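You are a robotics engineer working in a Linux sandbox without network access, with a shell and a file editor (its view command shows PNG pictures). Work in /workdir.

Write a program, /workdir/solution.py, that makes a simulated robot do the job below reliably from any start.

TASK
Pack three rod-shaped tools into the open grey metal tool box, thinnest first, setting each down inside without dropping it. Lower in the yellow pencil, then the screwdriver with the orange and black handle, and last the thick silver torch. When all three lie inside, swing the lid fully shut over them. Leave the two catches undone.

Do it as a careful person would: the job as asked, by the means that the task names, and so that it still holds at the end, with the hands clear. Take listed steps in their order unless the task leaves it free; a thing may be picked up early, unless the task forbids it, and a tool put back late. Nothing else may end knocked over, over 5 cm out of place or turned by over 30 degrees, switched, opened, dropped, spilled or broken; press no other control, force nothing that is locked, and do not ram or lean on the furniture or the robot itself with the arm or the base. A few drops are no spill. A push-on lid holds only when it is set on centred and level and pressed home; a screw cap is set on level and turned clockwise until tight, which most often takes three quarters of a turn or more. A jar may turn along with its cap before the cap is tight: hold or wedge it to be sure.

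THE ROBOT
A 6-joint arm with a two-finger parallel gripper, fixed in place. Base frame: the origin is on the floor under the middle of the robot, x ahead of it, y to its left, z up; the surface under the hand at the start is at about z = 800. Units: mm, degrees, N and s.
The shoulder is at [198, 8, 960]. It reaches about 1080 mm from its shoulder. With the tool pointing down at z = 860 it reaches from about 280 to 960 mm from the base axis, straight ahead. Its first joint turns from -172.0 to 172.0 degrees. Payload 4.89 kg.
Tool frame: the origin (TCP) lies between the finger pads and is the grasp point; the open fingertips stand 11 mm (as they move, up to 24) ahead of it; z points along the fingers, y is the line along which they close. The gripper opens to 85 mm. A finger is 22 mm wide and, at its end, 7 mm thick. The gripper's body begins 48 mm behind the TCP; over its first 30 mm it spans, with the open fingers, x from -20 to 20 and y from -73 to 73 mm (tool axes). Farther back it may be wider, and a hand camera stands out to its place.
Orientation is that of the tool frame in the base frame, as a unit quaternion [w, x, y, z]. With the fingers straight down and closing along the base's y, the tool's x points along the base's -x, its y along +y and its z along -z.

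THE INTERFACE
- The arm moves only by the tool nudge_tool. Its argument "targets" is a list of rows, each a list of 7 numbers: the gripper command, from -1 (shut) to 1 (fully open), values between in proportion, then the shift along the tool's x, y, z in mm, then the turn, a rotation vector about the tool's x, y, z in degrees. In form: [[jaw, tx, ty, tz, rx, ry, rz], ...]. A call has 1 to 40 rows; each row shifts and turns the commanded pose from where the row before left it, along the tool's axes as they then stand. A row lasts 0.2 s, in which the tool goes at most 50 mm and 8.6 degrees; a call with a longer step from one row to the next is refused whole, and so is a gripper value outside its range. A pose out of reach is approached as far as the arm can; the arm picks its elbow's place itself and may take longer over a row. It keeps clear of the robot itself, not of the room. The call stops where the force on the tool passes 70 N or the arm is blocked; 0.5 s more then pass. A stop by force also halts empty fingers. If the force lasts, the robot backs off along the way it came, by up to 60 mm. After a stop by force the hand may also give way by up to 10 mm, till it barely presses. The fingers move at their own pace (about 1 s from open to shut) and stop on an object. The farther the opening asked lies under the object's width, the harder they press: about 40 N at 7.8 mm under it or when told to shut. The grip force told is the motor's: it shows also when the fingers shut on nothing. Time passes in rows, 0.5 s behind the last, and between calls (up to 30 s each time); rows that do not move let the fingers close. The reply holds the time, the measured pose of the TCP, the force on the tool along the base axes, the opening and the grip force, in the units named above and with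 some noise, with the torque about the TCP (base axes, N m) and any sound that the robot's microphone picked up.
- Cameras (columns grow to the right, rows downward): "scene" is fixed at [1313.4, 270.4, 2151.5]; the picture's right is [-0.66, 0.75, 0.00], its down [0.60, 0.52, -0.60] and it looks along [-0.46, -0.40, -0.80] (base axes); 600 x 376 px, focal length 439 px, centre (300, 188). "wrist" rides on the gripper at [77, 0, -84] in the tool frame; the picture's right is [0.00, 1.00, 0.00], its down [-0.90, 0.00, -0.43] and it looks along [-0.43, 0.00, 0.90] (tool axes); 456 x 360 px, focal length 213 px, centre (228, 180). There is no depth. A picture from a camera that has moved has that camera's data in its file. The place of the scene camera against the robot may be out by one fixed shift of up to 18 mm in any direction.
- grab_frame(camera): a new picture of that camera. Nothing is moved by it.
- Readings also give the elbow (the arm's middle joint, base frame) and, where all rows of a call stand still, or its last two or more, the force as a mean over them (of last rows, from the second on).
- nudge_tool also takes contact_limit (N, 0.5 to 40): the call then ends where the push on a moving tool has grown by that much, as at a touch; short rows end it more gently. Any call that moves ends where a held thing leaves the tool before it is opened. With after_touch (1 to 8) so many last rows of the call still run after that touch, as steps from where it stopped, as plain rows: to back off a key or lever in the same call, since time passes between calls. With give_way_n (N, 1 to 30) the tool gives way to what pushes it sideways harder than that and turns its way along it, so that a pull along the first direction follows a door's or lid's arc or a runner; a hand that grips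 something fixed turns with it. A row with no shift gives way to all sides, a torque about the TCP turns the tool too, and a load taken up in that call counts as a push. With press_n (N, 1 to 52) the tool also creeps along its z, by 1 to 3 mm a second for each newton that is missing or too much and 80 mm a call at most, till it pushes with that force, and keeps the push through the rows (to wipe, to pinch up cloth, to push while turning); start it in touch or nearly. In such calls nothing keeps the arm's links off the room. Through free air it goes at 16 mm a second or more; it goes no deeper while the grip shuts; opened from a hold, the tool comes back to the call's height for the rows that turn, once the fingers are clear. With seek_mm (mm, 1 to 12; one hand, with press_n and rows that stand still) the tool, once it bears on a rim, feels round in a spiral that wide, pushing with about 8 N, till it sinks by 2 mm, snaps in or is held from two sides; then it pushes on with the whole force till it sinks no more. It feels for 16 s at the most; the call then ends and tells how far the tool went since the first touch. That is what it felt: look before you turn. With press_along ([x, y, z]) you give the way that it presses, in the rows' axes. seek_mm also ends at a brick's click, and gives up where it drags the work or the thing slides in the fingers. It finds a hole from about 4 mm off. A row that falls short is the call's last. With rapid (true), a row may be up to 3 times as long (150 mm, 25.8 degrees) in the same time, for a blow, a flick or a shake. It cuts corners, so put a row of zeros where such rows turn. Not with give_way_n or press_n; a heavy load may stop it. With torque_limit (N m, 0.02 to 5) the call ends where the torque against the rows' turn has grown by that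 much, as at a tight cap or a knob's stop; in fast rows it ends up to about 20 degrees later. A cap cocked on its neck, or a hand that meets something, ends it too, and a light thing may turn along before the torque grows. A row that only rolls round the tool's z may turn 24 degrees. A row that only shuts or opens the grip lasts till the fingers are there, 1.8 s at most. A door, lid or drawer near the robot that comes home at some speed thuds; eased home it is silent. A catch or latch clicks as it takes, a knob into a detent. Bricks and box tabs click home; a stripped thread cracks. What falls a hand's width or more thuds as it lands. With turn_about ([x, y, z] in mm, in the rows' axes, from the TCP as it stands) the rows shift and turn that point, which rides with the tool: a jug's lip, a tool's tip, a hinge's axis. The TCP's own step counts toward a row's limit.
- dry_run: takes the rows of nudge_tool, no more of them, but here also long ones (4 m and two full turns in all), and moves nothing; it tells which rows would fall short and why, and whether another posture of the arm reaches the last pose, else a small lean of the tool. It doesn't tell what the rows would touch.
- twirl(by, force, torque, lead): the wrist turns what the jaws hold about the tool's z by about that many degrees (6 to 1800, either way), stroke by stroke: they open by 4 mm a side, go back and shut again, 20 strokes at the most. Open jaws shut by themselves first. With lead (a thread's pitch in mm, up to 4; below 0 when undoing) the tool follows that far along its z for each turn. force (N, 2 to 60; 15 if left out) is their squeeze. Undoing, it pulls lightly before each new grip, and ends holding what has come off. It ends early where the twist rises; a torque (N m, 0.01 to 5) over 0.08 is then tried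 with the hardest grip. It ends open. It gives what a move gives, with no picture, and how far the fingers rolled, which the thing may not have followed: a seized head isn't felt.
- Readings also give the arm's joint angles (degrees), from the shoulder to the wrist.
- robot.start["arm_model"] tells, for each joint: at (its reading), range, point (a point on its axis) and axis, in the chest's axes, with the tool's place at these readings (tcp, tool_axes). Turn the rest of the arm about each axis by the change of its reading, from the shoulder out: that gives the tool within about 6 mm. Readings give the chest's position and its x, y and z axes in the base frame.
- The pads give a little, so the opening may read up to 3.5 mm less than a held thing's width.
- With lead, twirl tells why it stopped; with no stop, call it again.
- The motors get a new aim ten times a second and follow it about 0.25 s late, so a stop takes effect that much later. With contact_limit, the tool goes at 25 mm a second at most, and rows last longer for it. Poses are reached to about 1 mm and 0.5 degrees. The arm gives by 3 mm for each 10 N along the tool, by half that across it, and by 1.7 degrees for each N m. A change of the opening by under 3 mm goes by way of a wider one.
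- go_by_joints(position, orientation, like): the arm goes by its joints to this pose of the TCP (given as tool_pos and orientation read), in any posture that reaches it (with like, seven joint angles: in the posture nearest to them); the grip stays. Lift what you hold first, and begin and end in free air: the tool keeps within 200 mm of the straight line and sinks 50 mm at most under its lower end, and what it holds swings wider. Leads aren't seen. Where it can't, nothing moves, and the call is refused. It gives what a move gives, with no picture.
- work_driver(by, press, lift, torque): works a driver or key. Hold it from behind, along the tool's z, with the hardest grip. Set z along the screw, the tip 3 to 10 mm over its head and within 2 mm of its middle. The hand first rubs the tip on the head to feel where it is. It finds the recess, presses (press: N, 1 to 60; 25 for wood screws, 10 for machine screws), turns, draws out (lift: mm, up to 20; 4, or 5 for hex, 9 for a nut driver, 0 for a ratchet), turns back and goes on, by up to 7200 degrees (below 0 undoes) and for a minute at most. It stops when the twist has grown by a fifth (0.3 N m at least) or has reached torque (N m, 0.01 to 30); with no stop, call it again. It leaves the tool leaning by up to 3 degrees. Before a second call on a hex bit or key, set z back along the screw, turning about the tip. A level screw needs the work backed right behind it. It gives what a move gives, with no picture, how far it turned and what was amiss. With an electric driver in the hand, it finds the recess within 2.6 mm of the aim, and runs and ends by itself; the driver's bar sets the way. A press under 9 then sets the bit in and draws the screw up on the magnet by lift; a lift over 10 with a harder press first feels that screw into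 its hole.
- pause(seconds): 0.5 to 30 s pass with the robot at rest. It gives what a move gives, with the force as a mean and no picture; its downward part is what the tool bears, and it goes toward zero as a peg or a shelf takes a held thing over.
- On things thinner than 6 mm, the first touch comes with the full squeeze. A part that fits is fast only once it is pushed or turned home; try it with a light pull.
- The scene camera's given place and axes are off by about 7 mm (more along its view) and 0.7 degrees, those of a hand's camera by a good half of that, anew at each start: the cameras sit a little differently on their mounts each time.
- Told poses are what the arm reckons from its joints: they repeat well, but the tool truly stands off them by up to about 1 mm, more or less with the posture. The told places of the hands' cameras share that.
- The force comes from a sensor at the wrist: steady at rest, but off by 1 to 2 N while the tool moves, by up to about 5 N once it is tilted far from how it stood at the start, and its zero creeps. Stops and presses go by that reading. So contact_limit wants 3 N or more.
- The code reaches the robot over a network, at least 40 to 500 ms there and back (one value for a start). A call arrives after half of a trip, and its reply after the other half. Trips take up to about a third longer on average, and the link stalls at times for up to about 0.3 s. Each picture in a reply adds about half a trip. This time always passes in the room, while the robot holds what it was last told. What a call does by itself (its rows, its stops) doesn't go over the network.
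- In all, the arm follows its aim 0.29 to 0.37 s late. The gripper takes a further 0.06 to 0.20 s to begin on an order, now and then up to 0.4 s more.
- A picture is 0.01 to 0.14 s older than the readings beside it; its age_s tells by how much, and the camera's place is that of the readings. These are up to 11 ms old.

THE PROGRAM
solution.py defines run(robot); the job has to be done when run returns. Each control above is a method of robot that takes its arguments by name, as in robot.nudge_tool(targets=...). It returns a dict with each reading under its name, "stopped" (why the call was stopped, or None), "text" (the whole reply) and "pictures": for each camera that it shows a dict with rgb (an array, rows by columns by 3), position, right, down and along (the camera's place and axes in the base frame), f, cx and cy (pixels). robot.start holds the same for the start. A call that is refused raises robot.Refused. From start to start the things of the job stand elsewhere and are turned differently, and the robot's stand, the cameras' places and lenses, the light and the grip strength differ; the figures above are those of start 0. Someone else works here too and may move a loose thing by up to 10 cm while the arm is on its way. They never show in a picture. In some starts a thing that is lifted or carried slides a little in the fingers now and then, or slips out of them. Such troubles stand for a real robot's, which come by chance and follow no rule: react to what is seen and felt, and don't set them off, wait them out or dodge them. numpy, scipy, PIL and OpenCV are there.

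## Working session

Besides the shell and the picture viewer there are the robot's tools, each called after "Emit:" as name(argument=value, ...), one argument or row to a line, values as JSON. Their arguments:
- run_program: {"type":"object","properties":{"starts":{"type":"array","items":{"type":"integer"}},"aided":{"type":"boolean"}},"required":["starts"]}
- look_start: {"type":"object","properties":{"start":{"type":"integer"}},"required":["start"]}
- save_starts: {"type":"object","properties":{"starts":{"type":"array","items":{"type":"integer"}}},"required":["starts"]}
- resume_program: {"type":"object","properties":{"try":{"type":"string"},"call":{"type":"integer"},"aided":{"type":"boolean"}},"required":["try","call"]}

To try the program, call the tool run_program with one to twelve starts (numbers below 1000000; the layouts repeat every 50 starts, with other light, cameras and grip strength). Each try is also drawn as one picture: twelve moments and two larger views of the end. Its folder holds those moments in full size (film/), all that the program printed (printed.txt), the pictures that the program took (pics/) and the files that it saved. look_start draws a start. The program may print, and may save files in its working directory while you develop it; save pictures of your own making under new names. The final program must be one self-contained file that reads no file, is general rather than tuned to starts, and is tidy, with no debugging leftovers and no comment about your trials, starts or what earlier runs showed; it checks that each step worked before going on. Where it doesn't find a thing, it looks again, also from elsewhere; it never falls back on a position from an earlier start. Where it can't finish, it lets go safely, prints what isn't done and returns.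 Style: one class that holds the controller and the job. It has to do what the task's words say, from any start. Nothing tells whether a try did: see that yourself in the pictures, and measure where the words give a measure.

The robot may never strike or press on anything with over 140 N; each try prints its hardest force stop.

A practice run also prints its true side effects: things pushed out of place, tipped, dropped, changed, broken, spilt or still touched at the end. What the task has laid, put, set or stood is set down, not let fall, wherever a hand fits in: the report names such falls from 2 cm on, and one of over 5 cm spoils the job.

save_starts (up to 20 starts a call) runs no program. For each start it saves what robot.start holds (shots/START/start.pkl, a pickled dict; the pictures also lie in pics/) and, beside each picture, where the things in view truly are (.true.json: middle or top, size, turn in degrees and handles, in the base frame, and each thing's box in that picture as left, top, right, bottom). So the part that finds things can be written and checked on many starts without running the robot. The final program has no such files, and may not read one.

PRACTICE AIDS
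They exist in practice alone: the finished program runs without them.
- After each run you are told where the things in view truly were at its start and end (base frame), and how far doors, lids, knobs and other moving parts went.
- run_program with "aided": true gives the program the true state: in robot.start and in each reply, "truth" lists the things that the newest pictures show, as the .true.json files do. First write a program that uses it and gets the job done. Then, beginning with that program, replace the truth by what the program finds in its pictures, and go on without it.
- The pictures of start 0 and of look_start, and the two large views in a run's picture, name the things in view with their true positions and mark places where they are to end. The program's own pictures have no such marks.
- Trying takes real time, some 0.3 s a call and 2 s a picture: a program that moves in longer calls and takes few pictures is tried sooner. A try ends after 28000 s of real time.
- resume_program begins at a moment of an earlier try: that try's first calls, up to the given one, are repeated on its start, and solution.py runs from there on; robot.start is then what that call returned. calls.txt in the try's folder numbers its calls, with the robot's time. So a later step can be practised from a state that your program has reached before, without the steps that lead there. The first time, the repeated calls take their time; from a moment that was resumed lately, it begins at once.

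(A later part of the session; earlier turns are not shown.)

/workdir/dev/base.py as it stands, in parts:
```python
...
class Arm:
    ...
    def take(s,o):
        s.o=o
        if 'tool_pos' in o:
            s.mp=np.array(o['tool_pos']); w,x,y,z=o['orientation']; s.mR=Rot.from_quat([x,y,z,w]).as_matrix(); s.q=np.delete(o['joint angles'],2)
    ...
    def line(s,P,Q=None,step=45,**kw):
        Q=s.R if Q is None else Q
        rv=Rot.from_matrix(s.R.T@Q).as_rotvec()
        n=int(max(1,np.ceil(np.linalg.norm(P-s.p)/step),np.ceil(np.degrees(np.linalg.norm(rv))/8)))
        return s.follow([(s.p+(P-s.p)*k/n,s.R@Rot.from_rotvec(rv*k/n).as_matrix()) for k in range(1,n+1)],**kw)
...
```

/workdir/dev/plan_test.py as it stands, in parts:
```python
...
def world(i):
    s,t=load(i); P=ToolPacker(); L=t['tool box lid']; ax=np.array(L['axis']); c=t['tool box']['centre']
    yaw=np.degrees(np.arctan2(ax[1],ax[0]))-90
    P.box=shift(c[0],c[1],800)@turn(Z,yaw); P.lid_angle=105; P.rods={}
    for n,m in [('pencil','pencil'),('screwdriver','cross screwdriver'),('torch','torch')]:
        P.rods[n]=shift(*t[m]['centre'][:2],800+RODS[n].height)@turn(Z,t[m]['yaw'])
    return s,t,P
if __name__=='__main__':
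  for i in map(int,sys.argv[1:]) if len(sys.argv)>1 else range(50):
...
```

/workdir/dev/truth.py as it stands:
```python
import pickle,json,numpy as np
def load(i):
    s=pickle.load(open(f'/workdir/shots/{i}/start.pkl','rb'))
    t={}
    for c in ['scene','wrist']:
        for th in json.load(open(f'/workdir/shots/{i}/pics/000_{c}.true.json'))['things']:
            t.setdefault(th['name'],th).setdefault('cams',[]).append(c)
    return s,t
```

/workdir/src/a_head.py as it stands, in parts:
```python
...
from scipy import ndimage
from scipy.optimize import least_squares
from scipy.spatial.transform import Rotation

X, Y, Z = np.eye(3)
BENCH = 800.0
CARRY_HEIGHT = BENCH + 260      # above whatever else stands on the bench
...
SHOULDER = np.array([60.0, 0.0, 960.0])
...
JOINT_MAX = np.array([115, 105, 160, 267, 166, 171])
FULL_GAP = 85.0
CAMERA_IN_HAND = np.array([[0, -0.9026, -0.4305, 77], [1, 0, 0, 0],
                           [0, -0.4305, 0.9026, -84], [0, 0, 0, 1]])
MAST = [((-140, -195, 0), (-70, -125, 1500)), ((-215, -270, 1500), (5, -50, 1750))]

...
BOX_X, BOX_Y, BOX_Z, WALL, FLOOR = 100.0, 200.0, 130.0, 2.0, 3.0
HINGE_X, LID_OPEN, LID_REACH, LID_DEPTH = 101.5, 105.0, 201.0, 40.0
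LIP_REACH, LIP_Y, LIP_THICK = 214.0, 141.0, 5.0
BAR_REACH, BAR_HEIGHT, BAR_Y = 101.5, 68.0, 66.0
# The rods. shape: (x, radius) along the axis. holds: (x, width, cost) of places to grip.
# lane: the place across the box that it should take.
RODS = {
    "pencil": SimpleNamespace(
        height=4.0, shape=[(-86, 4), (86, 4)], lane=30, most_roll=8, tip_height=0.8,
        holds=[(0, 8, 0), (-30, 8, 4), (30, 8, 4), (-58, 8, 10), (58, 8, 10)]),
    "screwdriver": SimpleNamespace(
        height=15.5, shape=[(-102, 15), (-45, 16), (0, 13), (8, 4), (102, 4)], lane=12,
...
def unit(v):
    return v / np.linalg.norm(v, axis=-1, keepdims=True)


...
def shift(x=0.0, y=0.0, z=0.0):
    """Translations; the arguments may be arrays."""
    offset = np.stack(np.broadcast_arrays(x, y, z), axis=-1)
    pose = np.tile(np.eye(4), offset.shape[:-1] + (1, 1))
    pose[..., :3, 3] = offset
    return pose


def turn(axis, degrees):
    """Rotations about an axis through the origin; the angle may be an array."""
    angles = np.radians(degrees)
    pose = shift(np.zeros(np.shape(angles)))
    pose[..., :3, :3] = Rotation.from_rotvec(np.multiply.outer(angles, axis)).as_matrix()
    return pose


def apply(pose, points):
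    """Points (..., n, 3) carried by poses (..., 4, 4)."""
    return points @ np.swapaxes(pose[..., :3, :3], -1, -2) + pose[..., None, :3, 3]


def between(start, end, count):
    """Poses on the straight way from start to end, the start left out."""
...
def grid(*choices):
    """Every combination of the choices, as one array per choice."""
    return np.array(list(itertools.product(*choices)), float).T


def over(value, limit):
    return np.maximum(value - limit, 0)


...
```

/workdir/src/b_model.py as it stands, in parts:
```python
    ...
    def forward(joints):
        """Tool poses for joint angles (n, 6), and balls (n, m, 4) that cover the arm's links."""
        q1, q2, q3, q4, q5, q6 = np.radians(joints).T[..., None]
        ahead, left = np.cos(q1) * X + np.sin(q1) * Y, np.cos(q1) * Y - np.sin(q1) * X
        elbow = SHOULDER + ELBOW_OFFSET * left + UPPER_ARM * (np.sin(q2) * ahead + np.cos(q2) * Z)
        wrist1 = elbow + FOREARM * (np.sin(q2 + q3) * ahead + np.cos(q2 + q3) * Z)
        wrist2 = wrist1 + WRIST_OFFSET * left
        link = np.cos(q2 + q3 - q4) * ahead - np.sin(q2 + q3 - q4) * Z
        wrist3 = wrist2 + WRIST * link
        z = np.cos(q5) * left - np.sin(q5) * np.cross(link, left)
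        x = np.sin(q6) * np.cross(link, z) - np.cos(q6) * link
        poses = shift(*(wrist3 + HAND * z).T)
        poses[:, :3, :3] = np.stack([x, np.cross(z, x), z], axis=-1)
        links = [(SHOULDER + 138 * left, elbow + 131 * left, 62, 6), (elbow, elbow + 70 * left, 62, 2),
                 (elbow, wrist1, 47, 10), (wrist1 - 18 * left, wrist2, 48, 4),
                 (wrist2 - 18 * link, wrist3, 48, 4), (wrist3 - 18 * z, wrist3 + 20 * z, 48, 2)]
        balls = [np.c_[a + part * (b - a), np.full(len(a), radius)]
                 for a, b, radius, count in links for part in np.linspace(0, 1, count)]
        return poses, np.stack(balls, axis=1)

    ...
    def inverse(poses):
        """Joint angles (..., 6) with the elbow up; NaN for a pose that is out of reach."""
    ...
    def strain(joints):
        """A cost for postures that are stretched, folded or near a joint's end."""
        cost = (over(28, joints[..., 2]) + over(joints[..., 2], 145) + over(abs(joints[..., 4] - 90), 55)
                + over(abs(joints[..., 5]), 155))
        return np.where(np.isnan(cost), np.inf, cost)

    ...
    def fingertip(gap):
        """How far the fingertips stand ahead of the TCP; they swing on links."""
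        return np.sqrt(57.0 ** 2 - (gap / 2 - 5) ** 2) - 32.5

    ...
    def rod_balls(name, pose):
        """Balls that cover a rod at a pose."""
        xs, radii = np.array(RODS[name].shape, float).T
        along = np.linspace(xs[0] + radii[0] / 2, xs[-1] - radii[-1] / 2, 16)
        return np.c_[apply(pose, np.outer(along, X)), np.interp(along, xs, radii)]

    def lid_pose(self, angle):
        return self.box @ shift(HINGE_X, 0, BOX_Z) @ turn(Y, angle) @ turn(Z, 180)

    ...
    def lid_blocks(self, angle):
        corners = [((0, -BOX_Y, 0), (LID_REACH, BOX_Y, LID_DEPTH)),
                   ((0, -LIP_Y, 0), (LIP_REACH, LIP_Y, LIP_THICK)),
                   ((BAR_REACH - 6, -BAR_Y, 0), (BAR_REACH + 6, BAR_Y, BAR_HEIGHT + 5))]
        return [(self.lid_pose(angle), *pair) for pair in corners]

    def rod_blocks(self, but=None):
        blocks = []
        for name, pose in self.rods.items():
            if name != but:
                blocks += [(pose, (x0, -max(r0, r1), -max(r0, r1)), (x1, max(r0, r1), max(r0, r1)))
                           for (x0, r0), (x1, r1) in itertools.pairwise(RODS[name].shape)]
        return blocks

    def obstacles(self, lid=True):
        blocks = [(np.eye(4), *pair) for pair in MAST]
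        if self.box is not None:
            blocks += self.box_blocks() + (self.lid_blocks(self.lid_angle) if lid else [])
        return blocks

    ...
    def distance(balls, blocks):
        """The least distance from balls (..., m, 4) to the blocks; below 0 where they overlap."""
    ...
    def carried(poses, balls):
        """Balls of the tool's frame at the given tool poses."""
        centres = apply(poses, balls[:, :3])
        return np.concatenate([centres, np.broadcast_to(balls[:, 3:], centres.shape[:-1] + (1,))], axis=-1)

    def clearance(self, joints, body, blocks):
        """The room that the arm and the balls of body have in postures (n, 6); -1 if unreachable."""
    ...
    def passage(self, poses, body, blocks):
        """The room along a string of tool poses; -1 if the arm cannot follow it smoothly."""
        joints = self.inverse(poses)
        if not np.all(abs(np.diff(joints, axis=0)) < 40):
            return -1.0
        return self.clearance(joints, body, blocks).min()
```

View /workdir/dev/v.png

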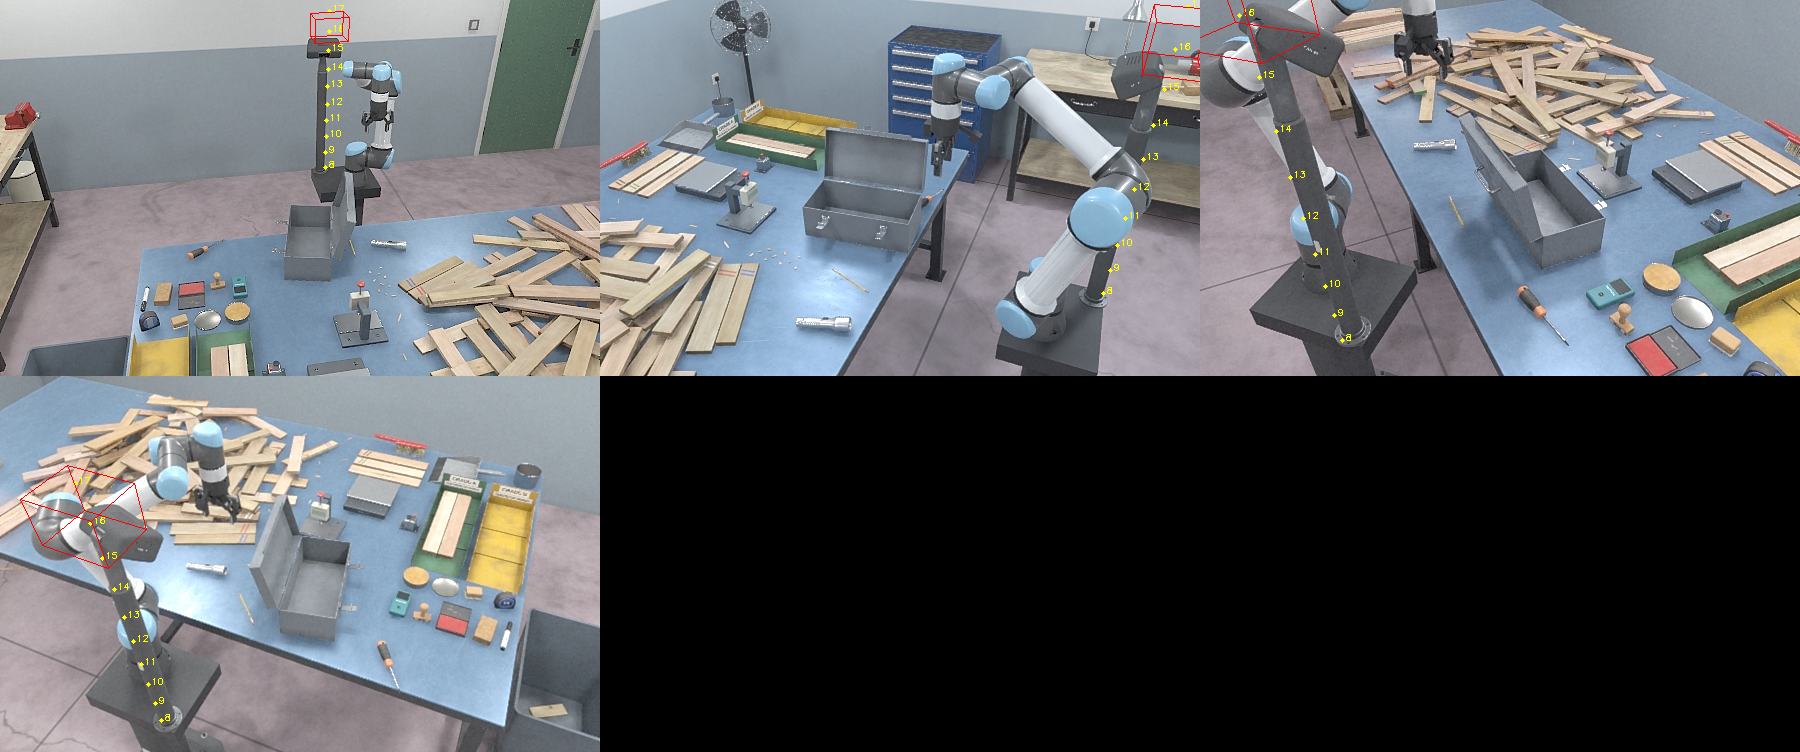

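```bash
cd /workdir; python3 - <<'E'
import re
s=open('src/a_head.py').read()
s=s.replace("MAST = [((-140, -195, 0), (-70, -125, 1500)), ((-215, -270, 1500), (5, -50, 1750))]","MAST = [((-120, -195, 0), (-70, -145, 1500)), ((-125, -260, 1490), (-30, -80, 1585))]")
s=s.replace("from scipy.optimize import least_squares\n","from scipy.optimize import least_squares\nfrom scipy.sparse.csgraph import dijkstra\n")
s=s.replace("# lane: the place across the box that it should take.\n","")
s=re.sub(r" lane=-?\d+,","",s)
open('src/a_head.py','w').write(s)
E
cat > src/c_plan.py <<'E'
    # ------------------------------------------------------------------ planning

    def route(self, start, goal, body):
        """Postures that lead from start to goal through free air, or None (a lazy road map)."""
        blocks = self.obstacles()
        ends = np.array([start, goal])
        end_poses = self.forward(ends)[0]
        end_room = self.clearance(ends, body, blocks)

        def is_free(joints):
            places = self.forward(joints)[0][:, None, :3, 3]
            offsets = places - end_poses[:, :3, 3]
            ramp = end_poses[:, 2, 3] - 10 + 0.8 * over(np.hypot(offsets[..., 0], offsets[..., 1]), 70)
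            needed = np.min(end_room - 4 + 0.06 * np.linalg.norm(offsets, axis=-1), axis=1)
            return ((places[:, 0, 2] > np.minimum(ramp.min(axis=1), CARRY_HEIGHT)) &
                    (self.clearance(joints, body, blocks) > np.minimum(needed, 28)))

        def leg_is_free(a, b):
            return is_free(np.linspace(a, b, 2 + int(np.linalg.norm((a - b) * JOINT_LEVER) / 20))).all()

        if leg_is_free(start, goal):
            return [goal]
        random = np.random.default_rng(0)
        for spread, count in ((70, 60), (150, 150), (250, 300)):
            nodes = [ends]
            for pose, end, other in zip(end_poses, ends, ends[::-1]):
                offsets = random.normal(0, spread, (count, 3))
                offsets[:, 2] = abs(offsets[:, 2]) + over(CARRY_HEIGHT, pose[2, 3]) * random.uniform(0, 1.4, count)
                joints = self.inverse(shift(*offsets.T) @ pose)
                joints[:, 5] = end[5]
                joints[:, 3:] += (other - end)[3:] * over(random.uniform(-1, 1, (count, 1)), 0)
                joints = joints[~np.isnan(joints[:, 0])]
                nodes.append(joints[is_free(joints)] if len(joints) else joints)
            nodes = np.vstack(nodes)
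            lengths = np.linalg.norm((nodes[:, None] - nodes) * JOINT_LEVER, axis=-1) + 30
            lengths += 0.0005 * lengths ** 2
            checked = set()
            for _ in range(500):
                total, before = dijkstra(lengths, indices=1, return_predecessors=True)
                if np.isinf(total[0]):
                    break
                way = [0]
                while way[-1] != 1:
                    way.append(before[way[-1]])
                for a, b in set(itertools.pairwise(way)) - checked:
                    if not leg_is_free(nodes[a], nodes[b]):
                        lengths[a, b] = lengths[b, a] = np.inf
                        break
                    checked.add((a, b))
                else:
                    return list(nodes[way[1:]])
        return None

    def way_out(self, pose, body, blocks, lengths):
        """The best pose to draw back to along a straight line, and the room on that line."""
        inward = unit((SHOULDER - pose[:3, 3]) * (1, 1, 0))
        back = -pose[:3, 2]
        best, best_score, best_room = None, -np.inf, -1.0
        headings = [back, Z, back + Z, back + 0.4 * inward, Z + 0.3 * inward]
        headings += [back + 0.4 * side * self.box[:3, axis] for side in (1, -1) for axis in (0, 1)]
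        for rank, heading in enumerate(unit(np.array(headings))):
            for length in lengths if heading[2] > 0.3 else []:
                end = shift(*(length * heading)) @ pose
                room = self.passage(np.vstack([[pose], between(pose, end, 10)]), body, blocks)
                score = min(room, 20) - 0.3 * rank + 0.03 * length - 0.1 * self.strain(self.inverse(end))
                if score > best_score:
                    best, best_score, best_room = end, score, room
            if best_room > 20:
                break
        return best, best_room

    def pinch(self, name, along, width, roll, pitch, flip):
        """Tool poses in a rod's frame that pinch it as deeply as the ground under it allows."""
        facing = turn(X, 180 + roll) @ turn(Z, 180 * flip) @ turn(Y, pitch)
        roll, pitch = np.radians(abs(roll)), np.radians(abs(pitch))
        depth = (RODS[name].height - RODS[name].tip_height - (width / 2 + 8) * np.sin(roll)) / np.cos(roll)
        ahead = depth - self.fingertip(width) * np.cos(pitch) - 11 * np.sin(pitch)
        poses = shift(along) @ facing
        poses[..., 1:3, 3] = ahead[..., None] * unit(facing[..., 1:3, 2])
        corner = np.minimum(depth * np.tan(pitch), 11 - 0.5 * depth).clip(0) * (pitch > 0)
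        lead = self.fingertip(width) * facing[..., 0, 2] - corner * np.sign(facing[..., 0, 2]) * np.cos(pitch)
        poses[..., 0, 3] -= lead
        return poses

    def grasps(self, name):
        """Ways to pick a rod up from where it lies, cheapest first."""
        spec, rod = RODS[name], self.rods[name]
        rolls = [r for r in range(-32, 33, 8) if abs(r) <= spec.most_roll]
        hold, roll, pitch, flip = grid(range(len(spec.holds)), rolls, range(-60, 61, 10), (0, 1))
        along, width, cost = np.array(spec.holds, float)[hold.astype(int)].T
        poses = rod @ self.pinch(name, along, width, roll, pitch, flip)
        joints = self.inverse(poses)
        gap = width[0] + 24
        blocks = self.obstacles() + self.rod_blocks(but=name)
        room = self.clearance(joints, self.hand(gap), blocks)
        cost = (cost + abs(roll) * (0.3 + 8 / spec.most_roll) + 0.35 * abs(pitch) + over(abs(pitch), 30)
                + self.strain(joints) + 1.5 * over(25, room) + 0.01 * abs(joints[:, 5]))
        for i in np.argsort(np.where(room > 4, cost, np.inf))[:np.sum(room > 4)]:
            yield SimpleNamespace(pose=poses[i], in_hand=np.linalg.inv(poses[i]) @ rod, width=width[i], gap=gap,
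                                  kind=(hold[i], pitch[i], flip[i]), cost=cost[i], room=room[i], blocks=blocks,
                                  info=(along[i], roll[i], pitch[i], flip[i], round(room[i]), round(cost[i])))

    def placings(self, name, in_hand, width):
        """Ways to lay the held rod on the floor of the box, cheapest first."""
        x, y, yaw, end, roll = grid(range(-48, 49, 12), range(-100, 101, 20), (-12, 0, 12), (90, 270),
                                    range(-30, 31, 10))
        level = -np.degrees(np.arctan(in_hand[1, 2] / in_hand[1, 1]))
        rods = self.box @ shift(x, y, FLOOR + RODS[name].height) @ turn(Z, yaw + end)
        poses = rods @ turn(X, level + roll) @ np.linalg.inv(in_hand)
        joints = self.inverse(poses)
        hand, rod = self.hand(width + 16), self.rod_balls(name, in_hand)
        body, blocks = np.vstack([hand, rod]), self.obstacles()
        joints[self.distance(self.carried(poses, body[::3]), blocks) < 4] = np.nan
        room = self.clearance(joints, body, blocks)
        fits = np.flatnonzero(room > 4)
        balls = self.carried(poses[fits], body)
        taken = self.rod_blocks(but=name) + [b for n, slot in self.slots.items() if n != name for b in slot]
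        spare = self.distance(balls, taken)
        sunk = over(BENCH + FLOOR, np.min(balls[:, :len(hand), 2] - hand[:, 3], axis=1))
        cost = (self.strain(joints) + 0.15 * abs(yaw) + 0.2 * abs(roll) + 1.5 * over(22, room)
                + 0.05 * (100 - abs(y)) + 0.2 * (48 - abs(x)))[fits]
        cost += 1.5 * over(10, spare) + 20 * (spare < 0) + 1.5 * sunk
        for k in np.argsort(cost)[:20]:
            i = fits[k]
            rise = BOX_Z + 70 - (poses[i][2, 3] - BENCH - self.fingertip(width))
            hover, way_room = self.way_out(poses[i], body, blocks, (rise,))
            if way_room > min(room[i] - 3, 12):
                yield SimpleNamespace(pose=poses[i], hover=hover, rod=rods[i], cost=cost[k],
                                      info=(x[i], y[i], yaw[i], roll[i], round(room[i]), round(spare[k]), round(sunk[k]), round(cost[k])))

    def reserve_slots(self):
        """Keep room in the box for each rod and the fingers on it, the thickest choosing first."""
        self.slots = {}
        for name in reversed(RODS):
            along, width, _ = RODS[name].holds[0]
            best, best_cost = None, np.inf
            for pitch, flip in itertools.product((0, 20, -20, 35, -35), (0, 1)):
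                if 0.4 * abs(pitch) < best_cost:
                    in_hand = np.linalg.inv(self.pinch(name, *np.array([along, width, 0, pitch, flip], float)))
                    placing = next(self.placings(name, in_hand, width), None)
                    if placing and placing.cost + 0.4 * abs(pitch) < best_cost:
                        best, best_cost = placing, placing.cost + 0.4 * abs(pitch)
            if best:
                reach = width / 2 + 16
                self.slots[name] = self.rod_blocks({name: best.rod}) + [
                    (best.rod, (along - 11, -reach, -10), (along + 11, reach, 0))]

    def plan_pick(self, name, start):
        """The grasp that is cheapest together with the placing it allows, and the route to it."""
        placing_costs, options = {}, []
        for grasp in self.grasps(name):
            if len(options) >= 4 and grasp.cost + 5 > sorted(option.cost for option in options)[0]:
                break
            body = np.vstack([self.hand(grasp.gap), self.rod_balls(name, grasp.in_hand)])
            grasp.hover, way_room = self.way_out(grasp.pose, body, grasp.blocks, (130, 90))
            if way_room > min(grasp.room - 3, 12):
                if grasp.kind not in placing_costs:
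                    placing = next(self.placings(name, grasp.in_hand, grasp.width), None)
                    placing_costs[grasp.kind] = placing.cost if placing else np.inf
                grasp.cost += placing_costs[grasp.kind] + over(20, way_room) - over(20, grasp.room)
                if np.isfinite(grasp.cost):
                    options.append(grasp)
        for grasp in sorted(options, key=lambda option: option.cost)[:4]:
            grasp.route = self.route(start, self.inverse(grasp.hover), self.hand(grasp.gap))
            if grasp.route:
                return grasp
        return None

    def swing_poses(self, angles, by_bar, along, first_lean, last_lean, slant, flip):
        """Tool poses (options, angles) that take the lid along, and the gap for each option.

        The fingers either pinch the bar of the handle or straddle the lid's free edge loosely,
        drawing out at the end until only the lip rests on the lower finger. The lean is the
        angle about the hinge line between the lid's plane and the hand.
        """
        along, first_lean, last_lean, slant, flip = (v[:, None] for v in (along, first_lean, last_lean, slant, flip))
        lean = last_lean + (first_lean - last_lean) * angles / LID_OPEN
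        sin, cos = np.sin(np.radians(lean)), np.cos(np.radians(lean))
        if by_bar:
            anchor, depth, aside, gap = shift(BAR_REACH, along, BAR_HEIGHT), 12.0, 0.0, np.full(along.shape, 9.0)
        else:
            lip = LIP_REACH - LID_REACH
            deep = np.maximum(lip * cos - LID_DEPTH * sin + 13, 17)
            depth = (lip - 4) / cos + (deep - (lip - 4) / cos) * np.interp(angles, (10, 30), (0, 1))
            low = np.minimum(lip * sin, 0)
            high = np.maximum(lip * sin + LID_DEPTH * cos, (LID_DEPTH + depth * sin) / cos * (sin > 0))
            gap = np.maximum(np.max(high - low, axis=1) + 6, (high - low)[:, 0] + 20)[:, None]
            gap = np.where(gap <= FULL_GAP, gap, np.nan)
            pushing = np.interp(angles, (55, 72, 98, LID_OPEN), (0, 1, 1, 0.5))
            anchor = shift(LIP_REACH, along, 0)
            aside = (1 - pushing) * (low + gap / 2) + pushing * (high - gap / 2)
        lead = self.fingertip(gap) * np.cos(np.radians(slant)) + 11 * abs(np.sin(np.radians(slant)))
        hand = turn(Y, -90) @ turn(Z, 180 * flip - 90) @ turn(Y, slant)
        return self.lid_pose(angles) @ anchor @ turn(Y, -lean) @ shift(lead - depth, 0, aside) @ hand, gap[:, 0]

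    def lid_swings(self):
        """Ways to swing the lid shut, cheapest first."""
        angles = np.array([LID_OPEN, 96, 85, 72, 58, 44, 30, 18, 9, 0])
        slants, found = range(-60, 61, 15), []
        for by_bar in (False, True):
            if by_bar:
                options = grid((-30, 0, 30), (40, 50, 60, 75, 90), (50, 60, 75, 90, 105, 120), slants, (0, 1))
            else:
                options = grid((-110, -55, 0, 55, 110), (-55, -45, -30, -15, 0, 20), (15, 25, 35, 45), slants, (0, 1))
            along, first_lean, last_lean, slant, _ = options
            poses, gaps = self.swing_poses(angles, by_bar, *options)
            joints = self.inverse(poses)
            smooth = np.all(abs(np.diff(joints, axis=1)) < 45, axis=(1, 2))
            cost = 0.25 * abs(slant) + 0.02 * abs(along) + self.strain(joints).max(axis=1)
            if by_bar:
                cost += 10 + 0.2 * abs(last_lean - first_lean) + 0.5 * over(55, np.minimum(first_lean, last_lean))
            else:
                cost += 0.4 * over(-first_lean, 30) + 0.4 * over(last_lean, 30)
            for gap in np.unique(np.round(gaps[smooth] / 10)):
                group = np.flatnonzero(smooth & (np.round(gaps / 10) == gap))
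                hand = self.hand(min(10 * gap + (20 if by_bar else 0), FULL_GAP), fingers=False)
                room = np.min([self.clearance(joints[group, k], hand, self.obstacles(lid=False) + self.lid_blocks(angle))
                               for k, angle in enumerate(angles)], axis=0)
                links = self.forward(joints[group].reshape(-1, 6))[1][:, 10:]
                lowest = np.min((links[..., 2] - links[..., 3]).reshape(len(group), -1), axis=1)
                total = cost[group] + 1.5 * over(20, room) + 0.3 * over(CARRY_HEIGHT - 20, lowest)
                found += [SimpleNamespace(by_bar=by_bar, option=options[:, i, None], gap=gaps[i], cost=c, room=r, lowest=l)
                          for i, c, r, l in zip(group, total, room, lowest) if r > 3]
        return sorted(found, key=lambda swing: swing.cost)

E
python3 - <<'E'
s=open('/workdir/src/b_model.py').read()
s=s.replace('''    def rod_blocks(self, but=None):
        blocks = []
        for name, pose in self.rods.items():''','''    def rod_blocks(self, rods=None, but=None):
        blocks = []
        for name, pose in (rods or self.rods).items():''')
open('/workdir/src/b_model.py','w').write(s)
s=open('/workdir/src/a_head.py').read()
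s=s.replace("FULL_GAP = 85.0","JOINT_LEVER = np.array([14, 12, 9, 5, 5, 2])    # about how far a degree moves the hand\nFULL_GAP = 85.0")
open('/workdir/src/a_head.py','w').write(s)
s=open('/workdir/dev/plan_test.py').read()
s=s[:s.index("if __name__")]+'''def one(i):
    s,t,P=world(i); q=np.delete(s['joint angles'],2); out=f'{i:2d}'; t0=time.time()
    f=lambda z:','.join(str(int(v)) for v in z)
    P.reserve_slots()
    for n in RODS:
        g=P.plan_pick(n,q); done=False
        if g:
            for p in itertools.islice(P.placings(n,g.in_hand,g.width),3):
                r2=P.route(g.route[-1],P.inverse(p.hover),np.vstack([P.hand(g.width),P.rod_balls(n,g.in_hand)]))
                if r2: done=True; break
                out+=' (r2)'
        if done: P.rods[n]=p.rod; q=r2[-1]; out+=f' | {f(g.info)} > {f(p.info)}'
        else: out+=' | FAIL'
        P.slots.pop(n,None)
    sw=P.lid_swings()
    for m in (False,True):
        w=next((w for w in sw if w.by_bar==m),None)
        out+=' || '+(f'{f(w.option[:,0])} r{w.room:.0f} z{w.lowest:.0f} c{w.cost:.0f}' if w else '-')
    return out+f' {time.time()-t0:.0f}s'
if __name__=='__main__':
    from multiprocessing import Pool
    for o in Pool(2).imap(one,map(int,sys.argv[1:]) if len(sys.argv)>1 else range(50)): print(o,flush=True)
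'''
open('/workdir/dev/plan_test.py','w').write(s)
E
OMP_NUM_THREADS=1 python3 dev/plan_test.py
```

```text
multiprocessing.pool.RemoteTraceback: 
"""
Traceback (most recent call last):
  File "/workdir/dev/plan_test.py", line 25, in one
    sw=P.lid_swings()
  File "<string>", line 460, in lid_swings
  File "<string>", line 447, in swing_poses
  File "<string>", line 73, in turn
  File "scipy/spatial/transform/_rotation.pyx", line 1280, in scipy.spatial.transform._rotation.Rotation.from_rotvec
ValueError: Expected `rot_vec` to have shape (3,) or (N, 3), got (2160, 1, 3)
"""

The above exception was the direct cause of the following exception:

Traceback (most recent call last):
  File "/workdir/dev/plan_test.py", line 32, in <module>
    for o in Pool(2).imap(one,map(int,sys.argv[1:]) if len(sys.argv)>1 else range(50)): print(o,flush=True)
             ~~~~~~~~~~~~^^^^^^^^^^^^^^^^^^^^^^^^^^^^^^^^^^^^^^^^^^^^^^^^^^^^^^^^^^^^^
ValueError: Expected `rot_vec` to have shape (3,) or (N, 3), got (2160, 1, 3)
```

```bash
cd /workdir; python3 - <<'E'
s=open('/workdir/src/a_head.py').read()
a=s.index('    angles = np.radians(degrees)\n'); b=s.index('def apply')
s=s[:a]+'''    angles = np.radians(degrees)[..., None, None]
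    cross = np.zeros((4, 4))
    cross[:3, :3] = np.cross(np.eye(3), axis)
    return np.eye(4) + np.sin(angles) * cross + (1 - np.cos(angles)) * (cross @ cross)


'''+s[b:]
open('/workdir/src/a_head.py','w').write(s)
s=open('/workdir/src/c_plan.py').read()
a=s.index('        ahead = depth - self.fingertip'); b=s.index('    def grasps')
s=s[:a]+'''        beyond = (depth - 11 * np.sin(pitch)) / np.cos(pitch)
        return shift(along) @ facing @ shift(0, 0, beyond - self.fingertip(width))

'''+s[b:]
open('/workdir/src/c_plan.py','w').write(s)
exec(open('/workdir/src/a_head.py').read()); print(turn(Z,90).round(2)[:2],turn(Y,90).round(2)[:3],(turn(Y,-90)@turn(Z,-90)).round(2))
E
OMP_NUM_THREADS=1 python3 dev/plan_test.py
```

```text
[[ 0. -1.  0.  0.]
 [ 1.  0.  0.  0.]] [[ 0.  0.  1.  0.]
 [ 0.  1.  0.  0.]
 [-1.  0.  0.  0.]] [[ 0.  0. -1.  0.]
 [-1.  0.  0.  0.]
 [ 0.  1.  0.  0.]
 [ 0.  0.  0.  1.]]
 0 | 30,0,0,1,98,4 > -36,60,0,-20,27,5,4,22 | -52,0,0,0,98,0 > 24,60,12,10,27,8,0,13 | -20,0,0,0,98,0 > 0,-80,0,0,23,13,0,11 || 55,-45,45,0,0 r14 z997 c36 || - 15s
 1 | -30,0,0,0,53,4 > 24,60,-12,-10,28,4,2,22 | -52,0,10,0,63,4 > -36,40,-12,-10,21,13,0,10 | -20,0,0,0,98,1 > 36,-80,-12,-20,23,17,2,13 || 0,-30,35,0,0 r23 z1034 c4 || - 15s
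 2 | 30,0,0,1,30,5 > -24,-100,0,0,4,13,0,31 | -52,0,0,0,39,1 > 48,-60,-12,-20,14,8,4,29 | -20,0,-10,1,91,4 > 24,80,-12,-10,23,15,0,10 || 0,-15,45,-15,0 r28 z1063 c10 || 30,50,50,0,0 r20 z987 c29 20s
 3 | 0,0,30,1,69,12 > 36,60,12,-10,10,-8,0,72 | -52,0,30,0,58,12 > 48,20,12,10,12,-16,0,81 | -20,24,30,0,93,27 > -24,20,-12,10,4,9,0,41 || - || 0,50,60,0,0 r20 z963 c40 20s
 4 | -58,0,10,0,44,14 > 12,-40,0,10,25,1,1,27 | -52,-16,-20,0,75,29 > 36,60,0,20,20,15,0,12 | -20,0,0,0,98,0 > -36,-80,0,20,19,9,2,17 || 0,-30,35,0,1 r23 z1037 c3 || 30,50,50,30,0 r19 z1038 c25 16s
 5 | 30,8,40,1,15,55 > -36,100,12,0,12,11,0,19 | -52,0,0,0,57,1 > 36,60,12,20,27,8,4,19 | -20,0,0,1,30,1 > 12,-80,0,10,23,14,0,10 || -55,20,35,-15,0 r23 z1038 c8 || 0,50,50,0,0 r20 z1020 c26 12s
 6 | 0,0,0,1,98,1 > -24,20,12,10,22,2,2,26 | -52,0,0,0,86,1 > 0,60,0,0,22,6,0,17 | -20,0,0,0,98,0 > 24,-80,-12,-10,23,8,0,13 || 0,-15,45,0,1 r27 z1047 c6 || 30,50,50,-15,1 r21 z1059 c17 23s
 7 | 0,0,0,0,98,1 > 48,20,-12,30,24,1,7,36 | -52,0,10,0,69,4 > 36,40,12,20,24,2,3,28 | -20,0,10,0,98,5 > -12,-60,0,10,24,12,0,12 || 0,20,35,0,1 r31 z1041 c2 || 30,50,50,0,1 r20 z1062 c14 23s
 8 | FAIL | FAIL | FAIL || 110,-15,45,-60,1 r3 z990 c69 || 30,50,60,30,1 r19 z1050 c36 25s
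 9 | 0,0,0,0,27,1 > 48,-40,-12,30,24,9,7,23 | -52,0,-20,0,72,7 > -24,-40,12,10,23,12,0,12 | -20,0,0,0,98,1 > 24,80,-12,-10,23,15,0,10 || - || - 15s
10 | 0,0,0,1,40,1 > 36,20,-12,-20,28,2,4,30 | -52,0,0,0,35,1 > 24,60,12,10,27,4,0,20 | -20,0,0,0,33,1 > -24,-80,12,10,23,21,0,10 || 0,20,35,0,1 r31 z1037 c3 || 30,50,50,0,0 r20 z1062 c14 16s
11 | 30,0,40,0,60,29 > -12,60,0,10,4,1,0,52 | -52,16,-10,0,92,14 > 24,-80,12,-30,7,9,2,39 | -20,8,30,1,27,16 > 48,80,0,-20,7,19,0,27 || -55,-15,45,0,0 r27 z1067 c9 || 30,50,50,30,0 r19 z965 c48 22s
12 | -30,0,0,0,67,5 > -24,-60,-12,-10,28,4,2,22 | FAIL | -20,0,0,0,98,0 > 24,-80,-12,-10,23,13,0,10 || 55,-30,45,-15,1 r19 z990 c27 || - 16s
13 | 0,0,10,0,55,4 > -24,100,12,0,9,9,0,28 | -52,16,0,1,98,12 > 48,20,12,20,19,11,0,14 | -20,0,0,0,98,1 > 12,-80,0,10,24,13,0,10 || 55,-45,35,0,1 r17 z1029 c17 || 30,50,75,-45,1 r14 z1034 c56 17s
14 | -30,0,0,0,83,4 > -24,-60,-12,-10,28,4,2,22 | -70,-32,-40,1,8,75 > 36,60,-12,0,21,6,0,15 | -20,0,0,0,98,0 > -24,80,-12,-10,23,6,0,15 || 55,-30,45,-15,1 r19 z990 c27 || - 16s
15 | 30,0,-30,0,22,19 > -36,80,0,-10,8,8,0,30 | -52,0,0,0,80,1 > 12,60,-12,10,20,16,0,16 | -20,0,0,0,40,1 > 24,-80,-12,-10,23,16,0,10 || -55,20,35,0,0 r30 z1041 c3 || 0,50,50,0,0 r20 z1048 c23 12s
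16 | 0,0,30,0,55,11 > -24,-60,0,-10,20,10,0,13 | -52,8,10,0,86,8 > 48,-40,-12,-20,20,15,0,12 | -20,0,0,1,98,1 > 24,80,-12,-10,23,10,0,10 || - || - 11s
17 | -30,0,0,0,98,5 > 24,60,-12,-10,28,4,2,22 | -52,24,0,0,58,14 > -36,60,0,-20,21,25,0,10 | -20,0,0,0,98,0 > 36,-80,-12,-20,23,17,2,13 || 0,-55,45,0,0 r12 z1004 c39 || - 16s
18 | 0,0,20,1,55,8 > 24,20,12,-10,28,1,0,27 | -52,0,0,1,98,1 > -36,-20,-12,-10,18,6,0,22 | -20,0,0,0,98,1 > 24,-80,12,10,23,3,0,21 || 0,20,35,-15,0 r32 z1038 c6 || 0,50,50,0,0 r20 z1062 c22 16s
19 | -58,0,0,1,51,11 > 36,100,12,0,4,14,0,31 | -52,0,0,1,74,1 > -24,20,-12,-10,27,14,0,13 | -20,0,0,1,48,0 > 24,-80,12,10,23,11,0,10 || 0,20,35,0,0 r31 z1041 c2 || -30,50,50,0,0 r20 z1062 c14 18s
20 | FAIL | FAIL | FAIL || 0,-15,45,0,0 r27 z1067 c6 || 0,50,50,30,1 r19 z1050 c22 20s
21 | -30,-8,-30,1,27,25 > -36,100,12,0,10,10,0,22 | -52,0,10,0,26,11 > 48,40,12,20,19,15,3,18 | -20,0,0,0,36,0 > 24,-80,12,10,23,10,0,10 || 0,-15,45,-15,0 r28 z1063 c10 || 0,50,50,0,0 r20 z1010 c28 13s
22 | 0,0,-10,0,30,4 > -36,40,0,-10,8,8,1,34 | -52,0,0,0,98,1 > 12,60,-12,10,20,16,0,16 | -20,0,0,1,91,0 > 24,-60,-12,-10,20,12,0,14 || -55,20,35,-15,0 r23 z1038 c8 || 0,50,50,0,0 r20 z1046 c22 16s
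23 | 30,8,50,1,6,82 > -36,100,12,0,12,-8,0,67 | -52,0,-30,0,52,29 > 12,-40,12,-10,27,12,0,14 | -20,-8,10,1,24,11 > 36,80,12,20,23,17,0,9 || -55,20,35,0,0 r30 z1041 c3 || -30,50,50,15,0 r21 z1059 c21 10s
24 | 30,0,0,1,98,5 > -36,60,0,-20,27,5,4,22 | -52,0,0,0,98,0 > 24,60,12,10,27,8,0,13 | -20,0,0,1,98,0 > 0,-80,0,0,24,13,0,11 || 0,-30,45,0,0 r19 z1038 c8 || - 16s
25 | 0,0,10,0,82,4 > -24,60,12,-10,19,0,1,32 | -52,-8,10,1,64,9 > 12,-40,12,-10,24,9,0,16 | -20,0,0,0,98,1 > 24,80,12,10,23,12,0,10 || - || - 13s
26 | 0,0,10,0,33,5 > -36,-80,12,10,13,0,1,36 | -52,-8,-20,0,75,13 > 36,80,0,20,7,11,0,29 | -20,0,0,0,98,1 > 12,-80,12,-10,26,9,0,13 || 55,-45,35,0,1 r17 z1039 c13 || 30,40,50,-30,1 r9 z1041 c54 15s
27 | 0,0,10,0,65,4 > -36,40,0,10,9,8,1,31 | -52,0,10,1,44,4 > 12,40,-12,10,22,12,0,14 | -20,24,30,0,26,24 > 48,-80,0,30,19,3,0,22 || 0,20,35,0,0 r31 z1041 c2 || 0,50,50,15,0 r21 z1059 c18 24s
28 | 0,0,10,1,33,4 > -36,40,0,-10,7,8,1,35 | -52,0,0,0,98,5 > 12,60,-12,10,20,16,0,16 | -20,0,-20,0,73,7 > 36,-80,-12,-20,20,26,1,14 || -55,-15,45,-15,0 r27 z1063 c11 || -30,50,50,0,0 r20 z1041 c23 18s
29 | -30,0,0,0,62,4 > 24,-60,12,10,28,4,2,22 | -52,8,-20,0,36,13 > -24,-60,12,10,23,8,0,13 | -20,0,0,0,98,0 > 36,80,12,20,23,17,2,13 || 55,-15,45,0,1 r27 z1048 c7 || 30,60,60,-45,1 r23 z1006 c46 14s
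30 | 30,0,-20,0,47,12 > 36,-80,0,-20,26,7,3,17 | -52,0,0,0,98,1 > -24,-60,12,10,27,8,0,13 | -20,0,0,0,58,0 > 24,80,-12,-10,23,12,0,10 || 0,20,35,0,0 r31 z1041 c2 || 0,50,50,0,0 r20 z1062 c17 13s
31 | 0,0,0,0,30,1 > 48,20,-12,30,24,1,7,36 | -52,16,-10,0,66,13 > 36,60,0,20,18,4,0,24 | -20,0,20,1,98,7 > -24,-80,0,-20,23,15,1,12 || 55,-30,35,0,1 r23 z1039 c3 || 30,50,50,30,0 r19 z1041 c30 19s
32 | -30,0,0,0,79,4 > 24,-60,12,10,28,4,2,22 | -52,0,10,0,98,4 > -36,-40,12,10,21,13,0,10 | -20,0,0,0,98,1 > 36,80,12,20,23,17,2,13 || 0,20,35,0,0 r31 z1041 c2 || 0,50,50,0,0 r20 z1062 c17 21s
33 | 0,0,0,0,40,0 > 48,20,-12,30,24,1,7,36 | -52,-16,-10,0,92,13 > 36,60,0,20,20,4,0,21 | -20,0,0,0,98,0 > 0,-80,0,0,26,11,0,11 || 0,-30,35,0,1 r23 z1039 c2 || 30,50,50,30,0 r19 z1041 c28 13s
34 | -58,0,-10,0,25,14 > 24,80,-12,-10,30,4,1,20 | -52,-8,10,0,87,11 > -36,40,-12,-10,22,11,0,9 | -20,0,0,0,98,1 > 24,-80,-12,-10,23,10,0,10 || 0,-30,45,0,0 r19 z998 c20 || - 14s
35 | 30,0,0,1,98,4 > -36,60,0,-20,27,5,4,22 | -52,0,0,0,55,1 > 24,60,12,10,27,8,0,13 | -20,0,0,0,98,0 > 0,-80,0,0,24,13,0,11 || 0,-30,45,0,0 r19 z998 c20 || - 19s
36 | 0,0,0,1,98,1 > 48,-40,-12,-30,24,9,7,23 | -52,0,0,1,98,1 > -24,-20,12,10,27,13,0,13 | -20,0,0,0,98,1 > 24,80,-12,-10,23,11,0,10 || -110,-45,45,-15,1 r14 z1044 c28 || - 20s
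37 | 30,0,20,1,98,12 > -24,-80,0,10,21,12,0,10 | -52,-32,-10,0,85,22 > 48,-60,-12,-30,25,16,0,10 | -20,0,0,1,98,0 > 24,80,-12,-10,23,15,0,10 || - || - 13s
38 | FAIL | FAIL | FAIL || -55,-15,45,30,0 r20 z1048 c24 || -30,50,50,30,1 r19 z1050 c34 35s
39 | 30,0,0,0,44,5 > -24,100,12,0,12,8,0,25 | -52,8,0,0,62,6 > 48,60,12,20,18,19,1,15 | -20,0,0,1,98,1 > 24,-80,12,10,23,12,0,10 || 55,-30,35,0,1 r23 z1032 c5 || 30,60,60,-45,1 r23 z1006 c52 15s
40 | 0,0,-20,0,25,8 > 12,-20,12,10,27,2,0,28 | -52,0,10,0,53,4 > -36,-40,12,10,21,10,0,10 | -20,0,0,0,89,1 > 24,80,12,10,23,10,0,10 || 0,20,35,0,0 r31 z1041 c2 || 0,50,50,0,0 r20 z1062 c18 16s
41 | 0,0,-20,1,28,7 > -12,20,12,-10,27,2,0,28 | -52,0,10,0,90,5 > 36,40,12,10,21,10,0,10 | -20,0,0,0,95,1 > -24,-80,12,10,23,10,0,10 || 0,20,35,0,0 r31 z1041 c2 || -30,50,50,15,0 r21 z1059 c17 26s
42 | 0,0,0,1,74,0 > -24,60,0,0,4,9,0,35 | -52,8,10,0,33,9 > 48,40,12,20,20,18,0,12 | -20,0,0,1,98,0 > 12,-80,0,10,23,17,0,12 || 0,20,35,0,1 r31 z1041 c2 || 30,50,50,0,1 r20 z1062 c14 21s
43 | 30,8,0,0,7,42 > -24,60,12,-10,26,4,0,19 | -52,0,10,0,98,4 > 36,40,12,10,21,13,0,10 | -20,0,20,1,55,8 > -24,-80,12,-10,20,13,0,12 || 0,20,35,0,0 r31 z1041 c2 || 0,50,50,15,0 r21 z1059 c16 17s
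44 | -30,0,0,0,86,4 > -24,60,12,10,28,4,2,22 | -52,0,10,0,98,4 > 36,40,12,10,21,13,0,10 | -20,0,0,0,98,1 > -36,-80,12,20,23,17,2,13 || 55,-30,45,-15,1 r19 z1033 c14 || - 21s
45 | 0,0,0,1,44,1 > 48,-40,-12,-30,24,9,7,23 | -52,0,10,1,98,4 > -24,-20,12,10,27,14,0,13 | -20,0,0,0,98,1 > 24,80,-12,-10,23,11,0,10 || -110,-55,45,-15,0 r12 z991 c56 || - 20s
46 | 0,0,0,1,34,1 > 36,20,-12,-20,28,2,4,30 | -52,-8,0,0,36,5 > 24,60,12,10,26,4,0,20 | -20,0,0,0,98,1 > -24,-80,12,10,23,21,0,10 || 55,-15,45,0,1 r27 z1048 c7 || 30,60,60,45,0 r23 z1006 c46 24s
47 | 0,0,0,1,98,1 > 36,20,-12,-20,28,2,4,30 | -52,0,0,0,98,0 > 12,60,0,10,22,6,0,17 | -20,0,10,1,27,5 > -36,-80,-12,-20,23,11,2,12 || 0,-30,35,0,1 r23 z1039 c2 || 0,50,50,-15,1 r21 z1059 c16 26s
48 | -30,0,30,0,44,16 > -24,80,12,0,22,1,0,22 | -52,0,-10,0,89,4 > 36,60,12,20,28,12,3,15 | -20,0,0,0,98,1 > -24,-80,12,10,23,10,0,10 || 0,20,35,0,0 r31 z1041 c2 || 0,50,50,15,0 r21 z1059 c16 14s
49 | FAIL | FAIL | FAIL || - || -30,50,50,30,1 r17 z1050 c39 45s
```

```bash
cd /workdir; python3 - <<'E'
s=open('/workdir/src/b_model.py').read()
a=s.index('        links = [(SHOULDER + 138'); b=s.index('        balls = [np.c_[a + part')
s=s[:a]+'''        thin = elbow + 0.3 * (wrist1 - elbow)
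        links = [(SHOULDER + 138 * left, elbow + 131 * left, 62, 6), (elbow, thin, 58, 3),
                 (thin, wrist1, 42, 11), (wrist1 - 18 * left, wrist2, 43, 5),
                 (wrist2 - 18 * link, wrist3, 43, 5), (wrist3 - 18 * z, wrist3 + 25 * z, 43, 2)]
'''+s[b:]
open('/workdir/src/b_model.py','w').write(s)
E
cat > dev/explore.py <<'E'
from plan_test import *
from scipy.optimize import differential_evolution
def place(i,name,flip):
    s,t,P=world(i); along,width,_=RODS[name].holds[0]; blocks=P.obstacles()
    def f(v):
        x,y,yaw,roll,pitch=v
        pin=P.pinch(name,along+0*x,width+0*x,0*x,pitch,flip+0*x)
        rods=P.box@shift(x,y,FLOOR+RODS[name].height)@turn(Z,yaw)
        poses=rods@turn(X,roll)@pin
        room=P.clearance(P.inverse(poses),P.hand(width+16),blocks)
        room[np.isnan(P.inverse(poses)[:,0])]=-200
        rr=P.distance(P.carried(rods,P.rod_balls(name,np.eye(4))),blocks)
        return -np.minimum(room,rr+5)
    r=differential_evolution(f,[(-80,80),(-150,150),(-180,180),(-32,32),(-60,60)],vectorized=True,updating='deferred',popsize=60,maxiter=80,seed=1,polish=False)
    return f'{i} {name} flip{flip} room {-r.fun:.0f} {r.x.round()}'
def pick(i):
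    s,t,P=world(i); name='screwdriver'; blocks=P.obstacles(); out=''
    for lo,hi,width in [(-85,-10,31),(15,90,6)]:
      for flip in (0,1):
        def f(v):
            al,roll,pitch,mis=v
            poses=P.rods[name]@shift(al)@turn(Z,mis)@P.pinch(name,0*al,width+0*al,roll,pitch,flip+0*al)
            room=P.clearance(P.inverse(poses),P.hand(width+16),blocks)
            room[np.isnan(P.inverse(poses)[:,0])]=-200
            return -room
        for M in (.1,25):
          r=differential_evolution(f,[(lo,hi),(-40,40),(-80,80),(-M,M)],vectorized=True,updating='deferred',popsize=60,maxiter=60,seed=1,polish=False)
          out+=f'\n{i} w{width} flip{flip} room {-r.fun:.0f} {r.x.round()}'
    return out
from multiprocessing import Pool
p=Pool(2)
for o in p.starmap(place,[(i,'torch',f) for i in (3,8,11,20,38,49) for f in (0,1)]): print(o)
for o in p.map(pick,[12,14]): print(o)
E
cd dev; OMP_NUM_THREADS=1 python3 explore.py
```

```text
3 torch flip0 room 19 [ 24.  59. 125.  10. -38.]
3 torch flip1 room 18 [ -10.   32. -134.   32.  -19.]
8 torch flip0 room -5 [-40. 137. -89. -17.  52.]
8 torch flip1 room -7 [  79. -128. -162.  -31.  -56.]
11 torch flip0 room 15 [ 31.  40. -80.   7.  34.]
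11 torch flip1 room 15 [ -8. 101. 131.   1.  31.]
20 torch flip0 room 5 [  11. -120.  125.  -26.  -19.]
20 torch flip1 room 5 [   4. -124.  147.  -17.   26.]
38 torch flip0 room -5 [ -4. 137. -90.  -7.  50.]
38 torch flip1 room -2 [ 23. -81.  57. -24. -20.]
49 torch flip0 room 0 [  23.   56. -111.   22.   27.]
49 torch flip1 room 0 [ 34.  94.  82. -15.  32.]

12 w31 flip0 room -19 [-74.  39.  15.  -0.]
12 w31 flip0 room -19 [-79.  40.  14.  -2.]
12 w31 flip1 room -19 [-74.  39. -17.  -0.]
12 w31 flip1 room -19 [-84.  40.   5. -18.]
12 w6 flip0 room -2 [ 90.  19. -54.   0.]
12 w6 flip0 room 9 [ 90.  40. -49.  21.]
12 w6 flip1 room 23 [90. 10. 70.  0.]
12 w6 flip1 room 28 [ 90. -35.  64. -22.]

14 w31 flip0 room 29 [-85. -21.  49.  -0.]
14 w31 flip0 room 47 [-85. -13.  60. -11.]
14 w31 flip1 room 30 [-85. -31. -43.  -0.]
14 w31 flip1 room 36 [-85. -40. -38.  17.]
14 w6 flip0 room -14 [ 90. -26. -39.  -0.]
14 w6 flip0 room -12 [ 87. -33. -32. -10.]
14 w6 flip1 room -12 [ 87. -27.  36.   0.]
14 w6 flip1 room -12 [ 87. -32.  30.  -9.]
```

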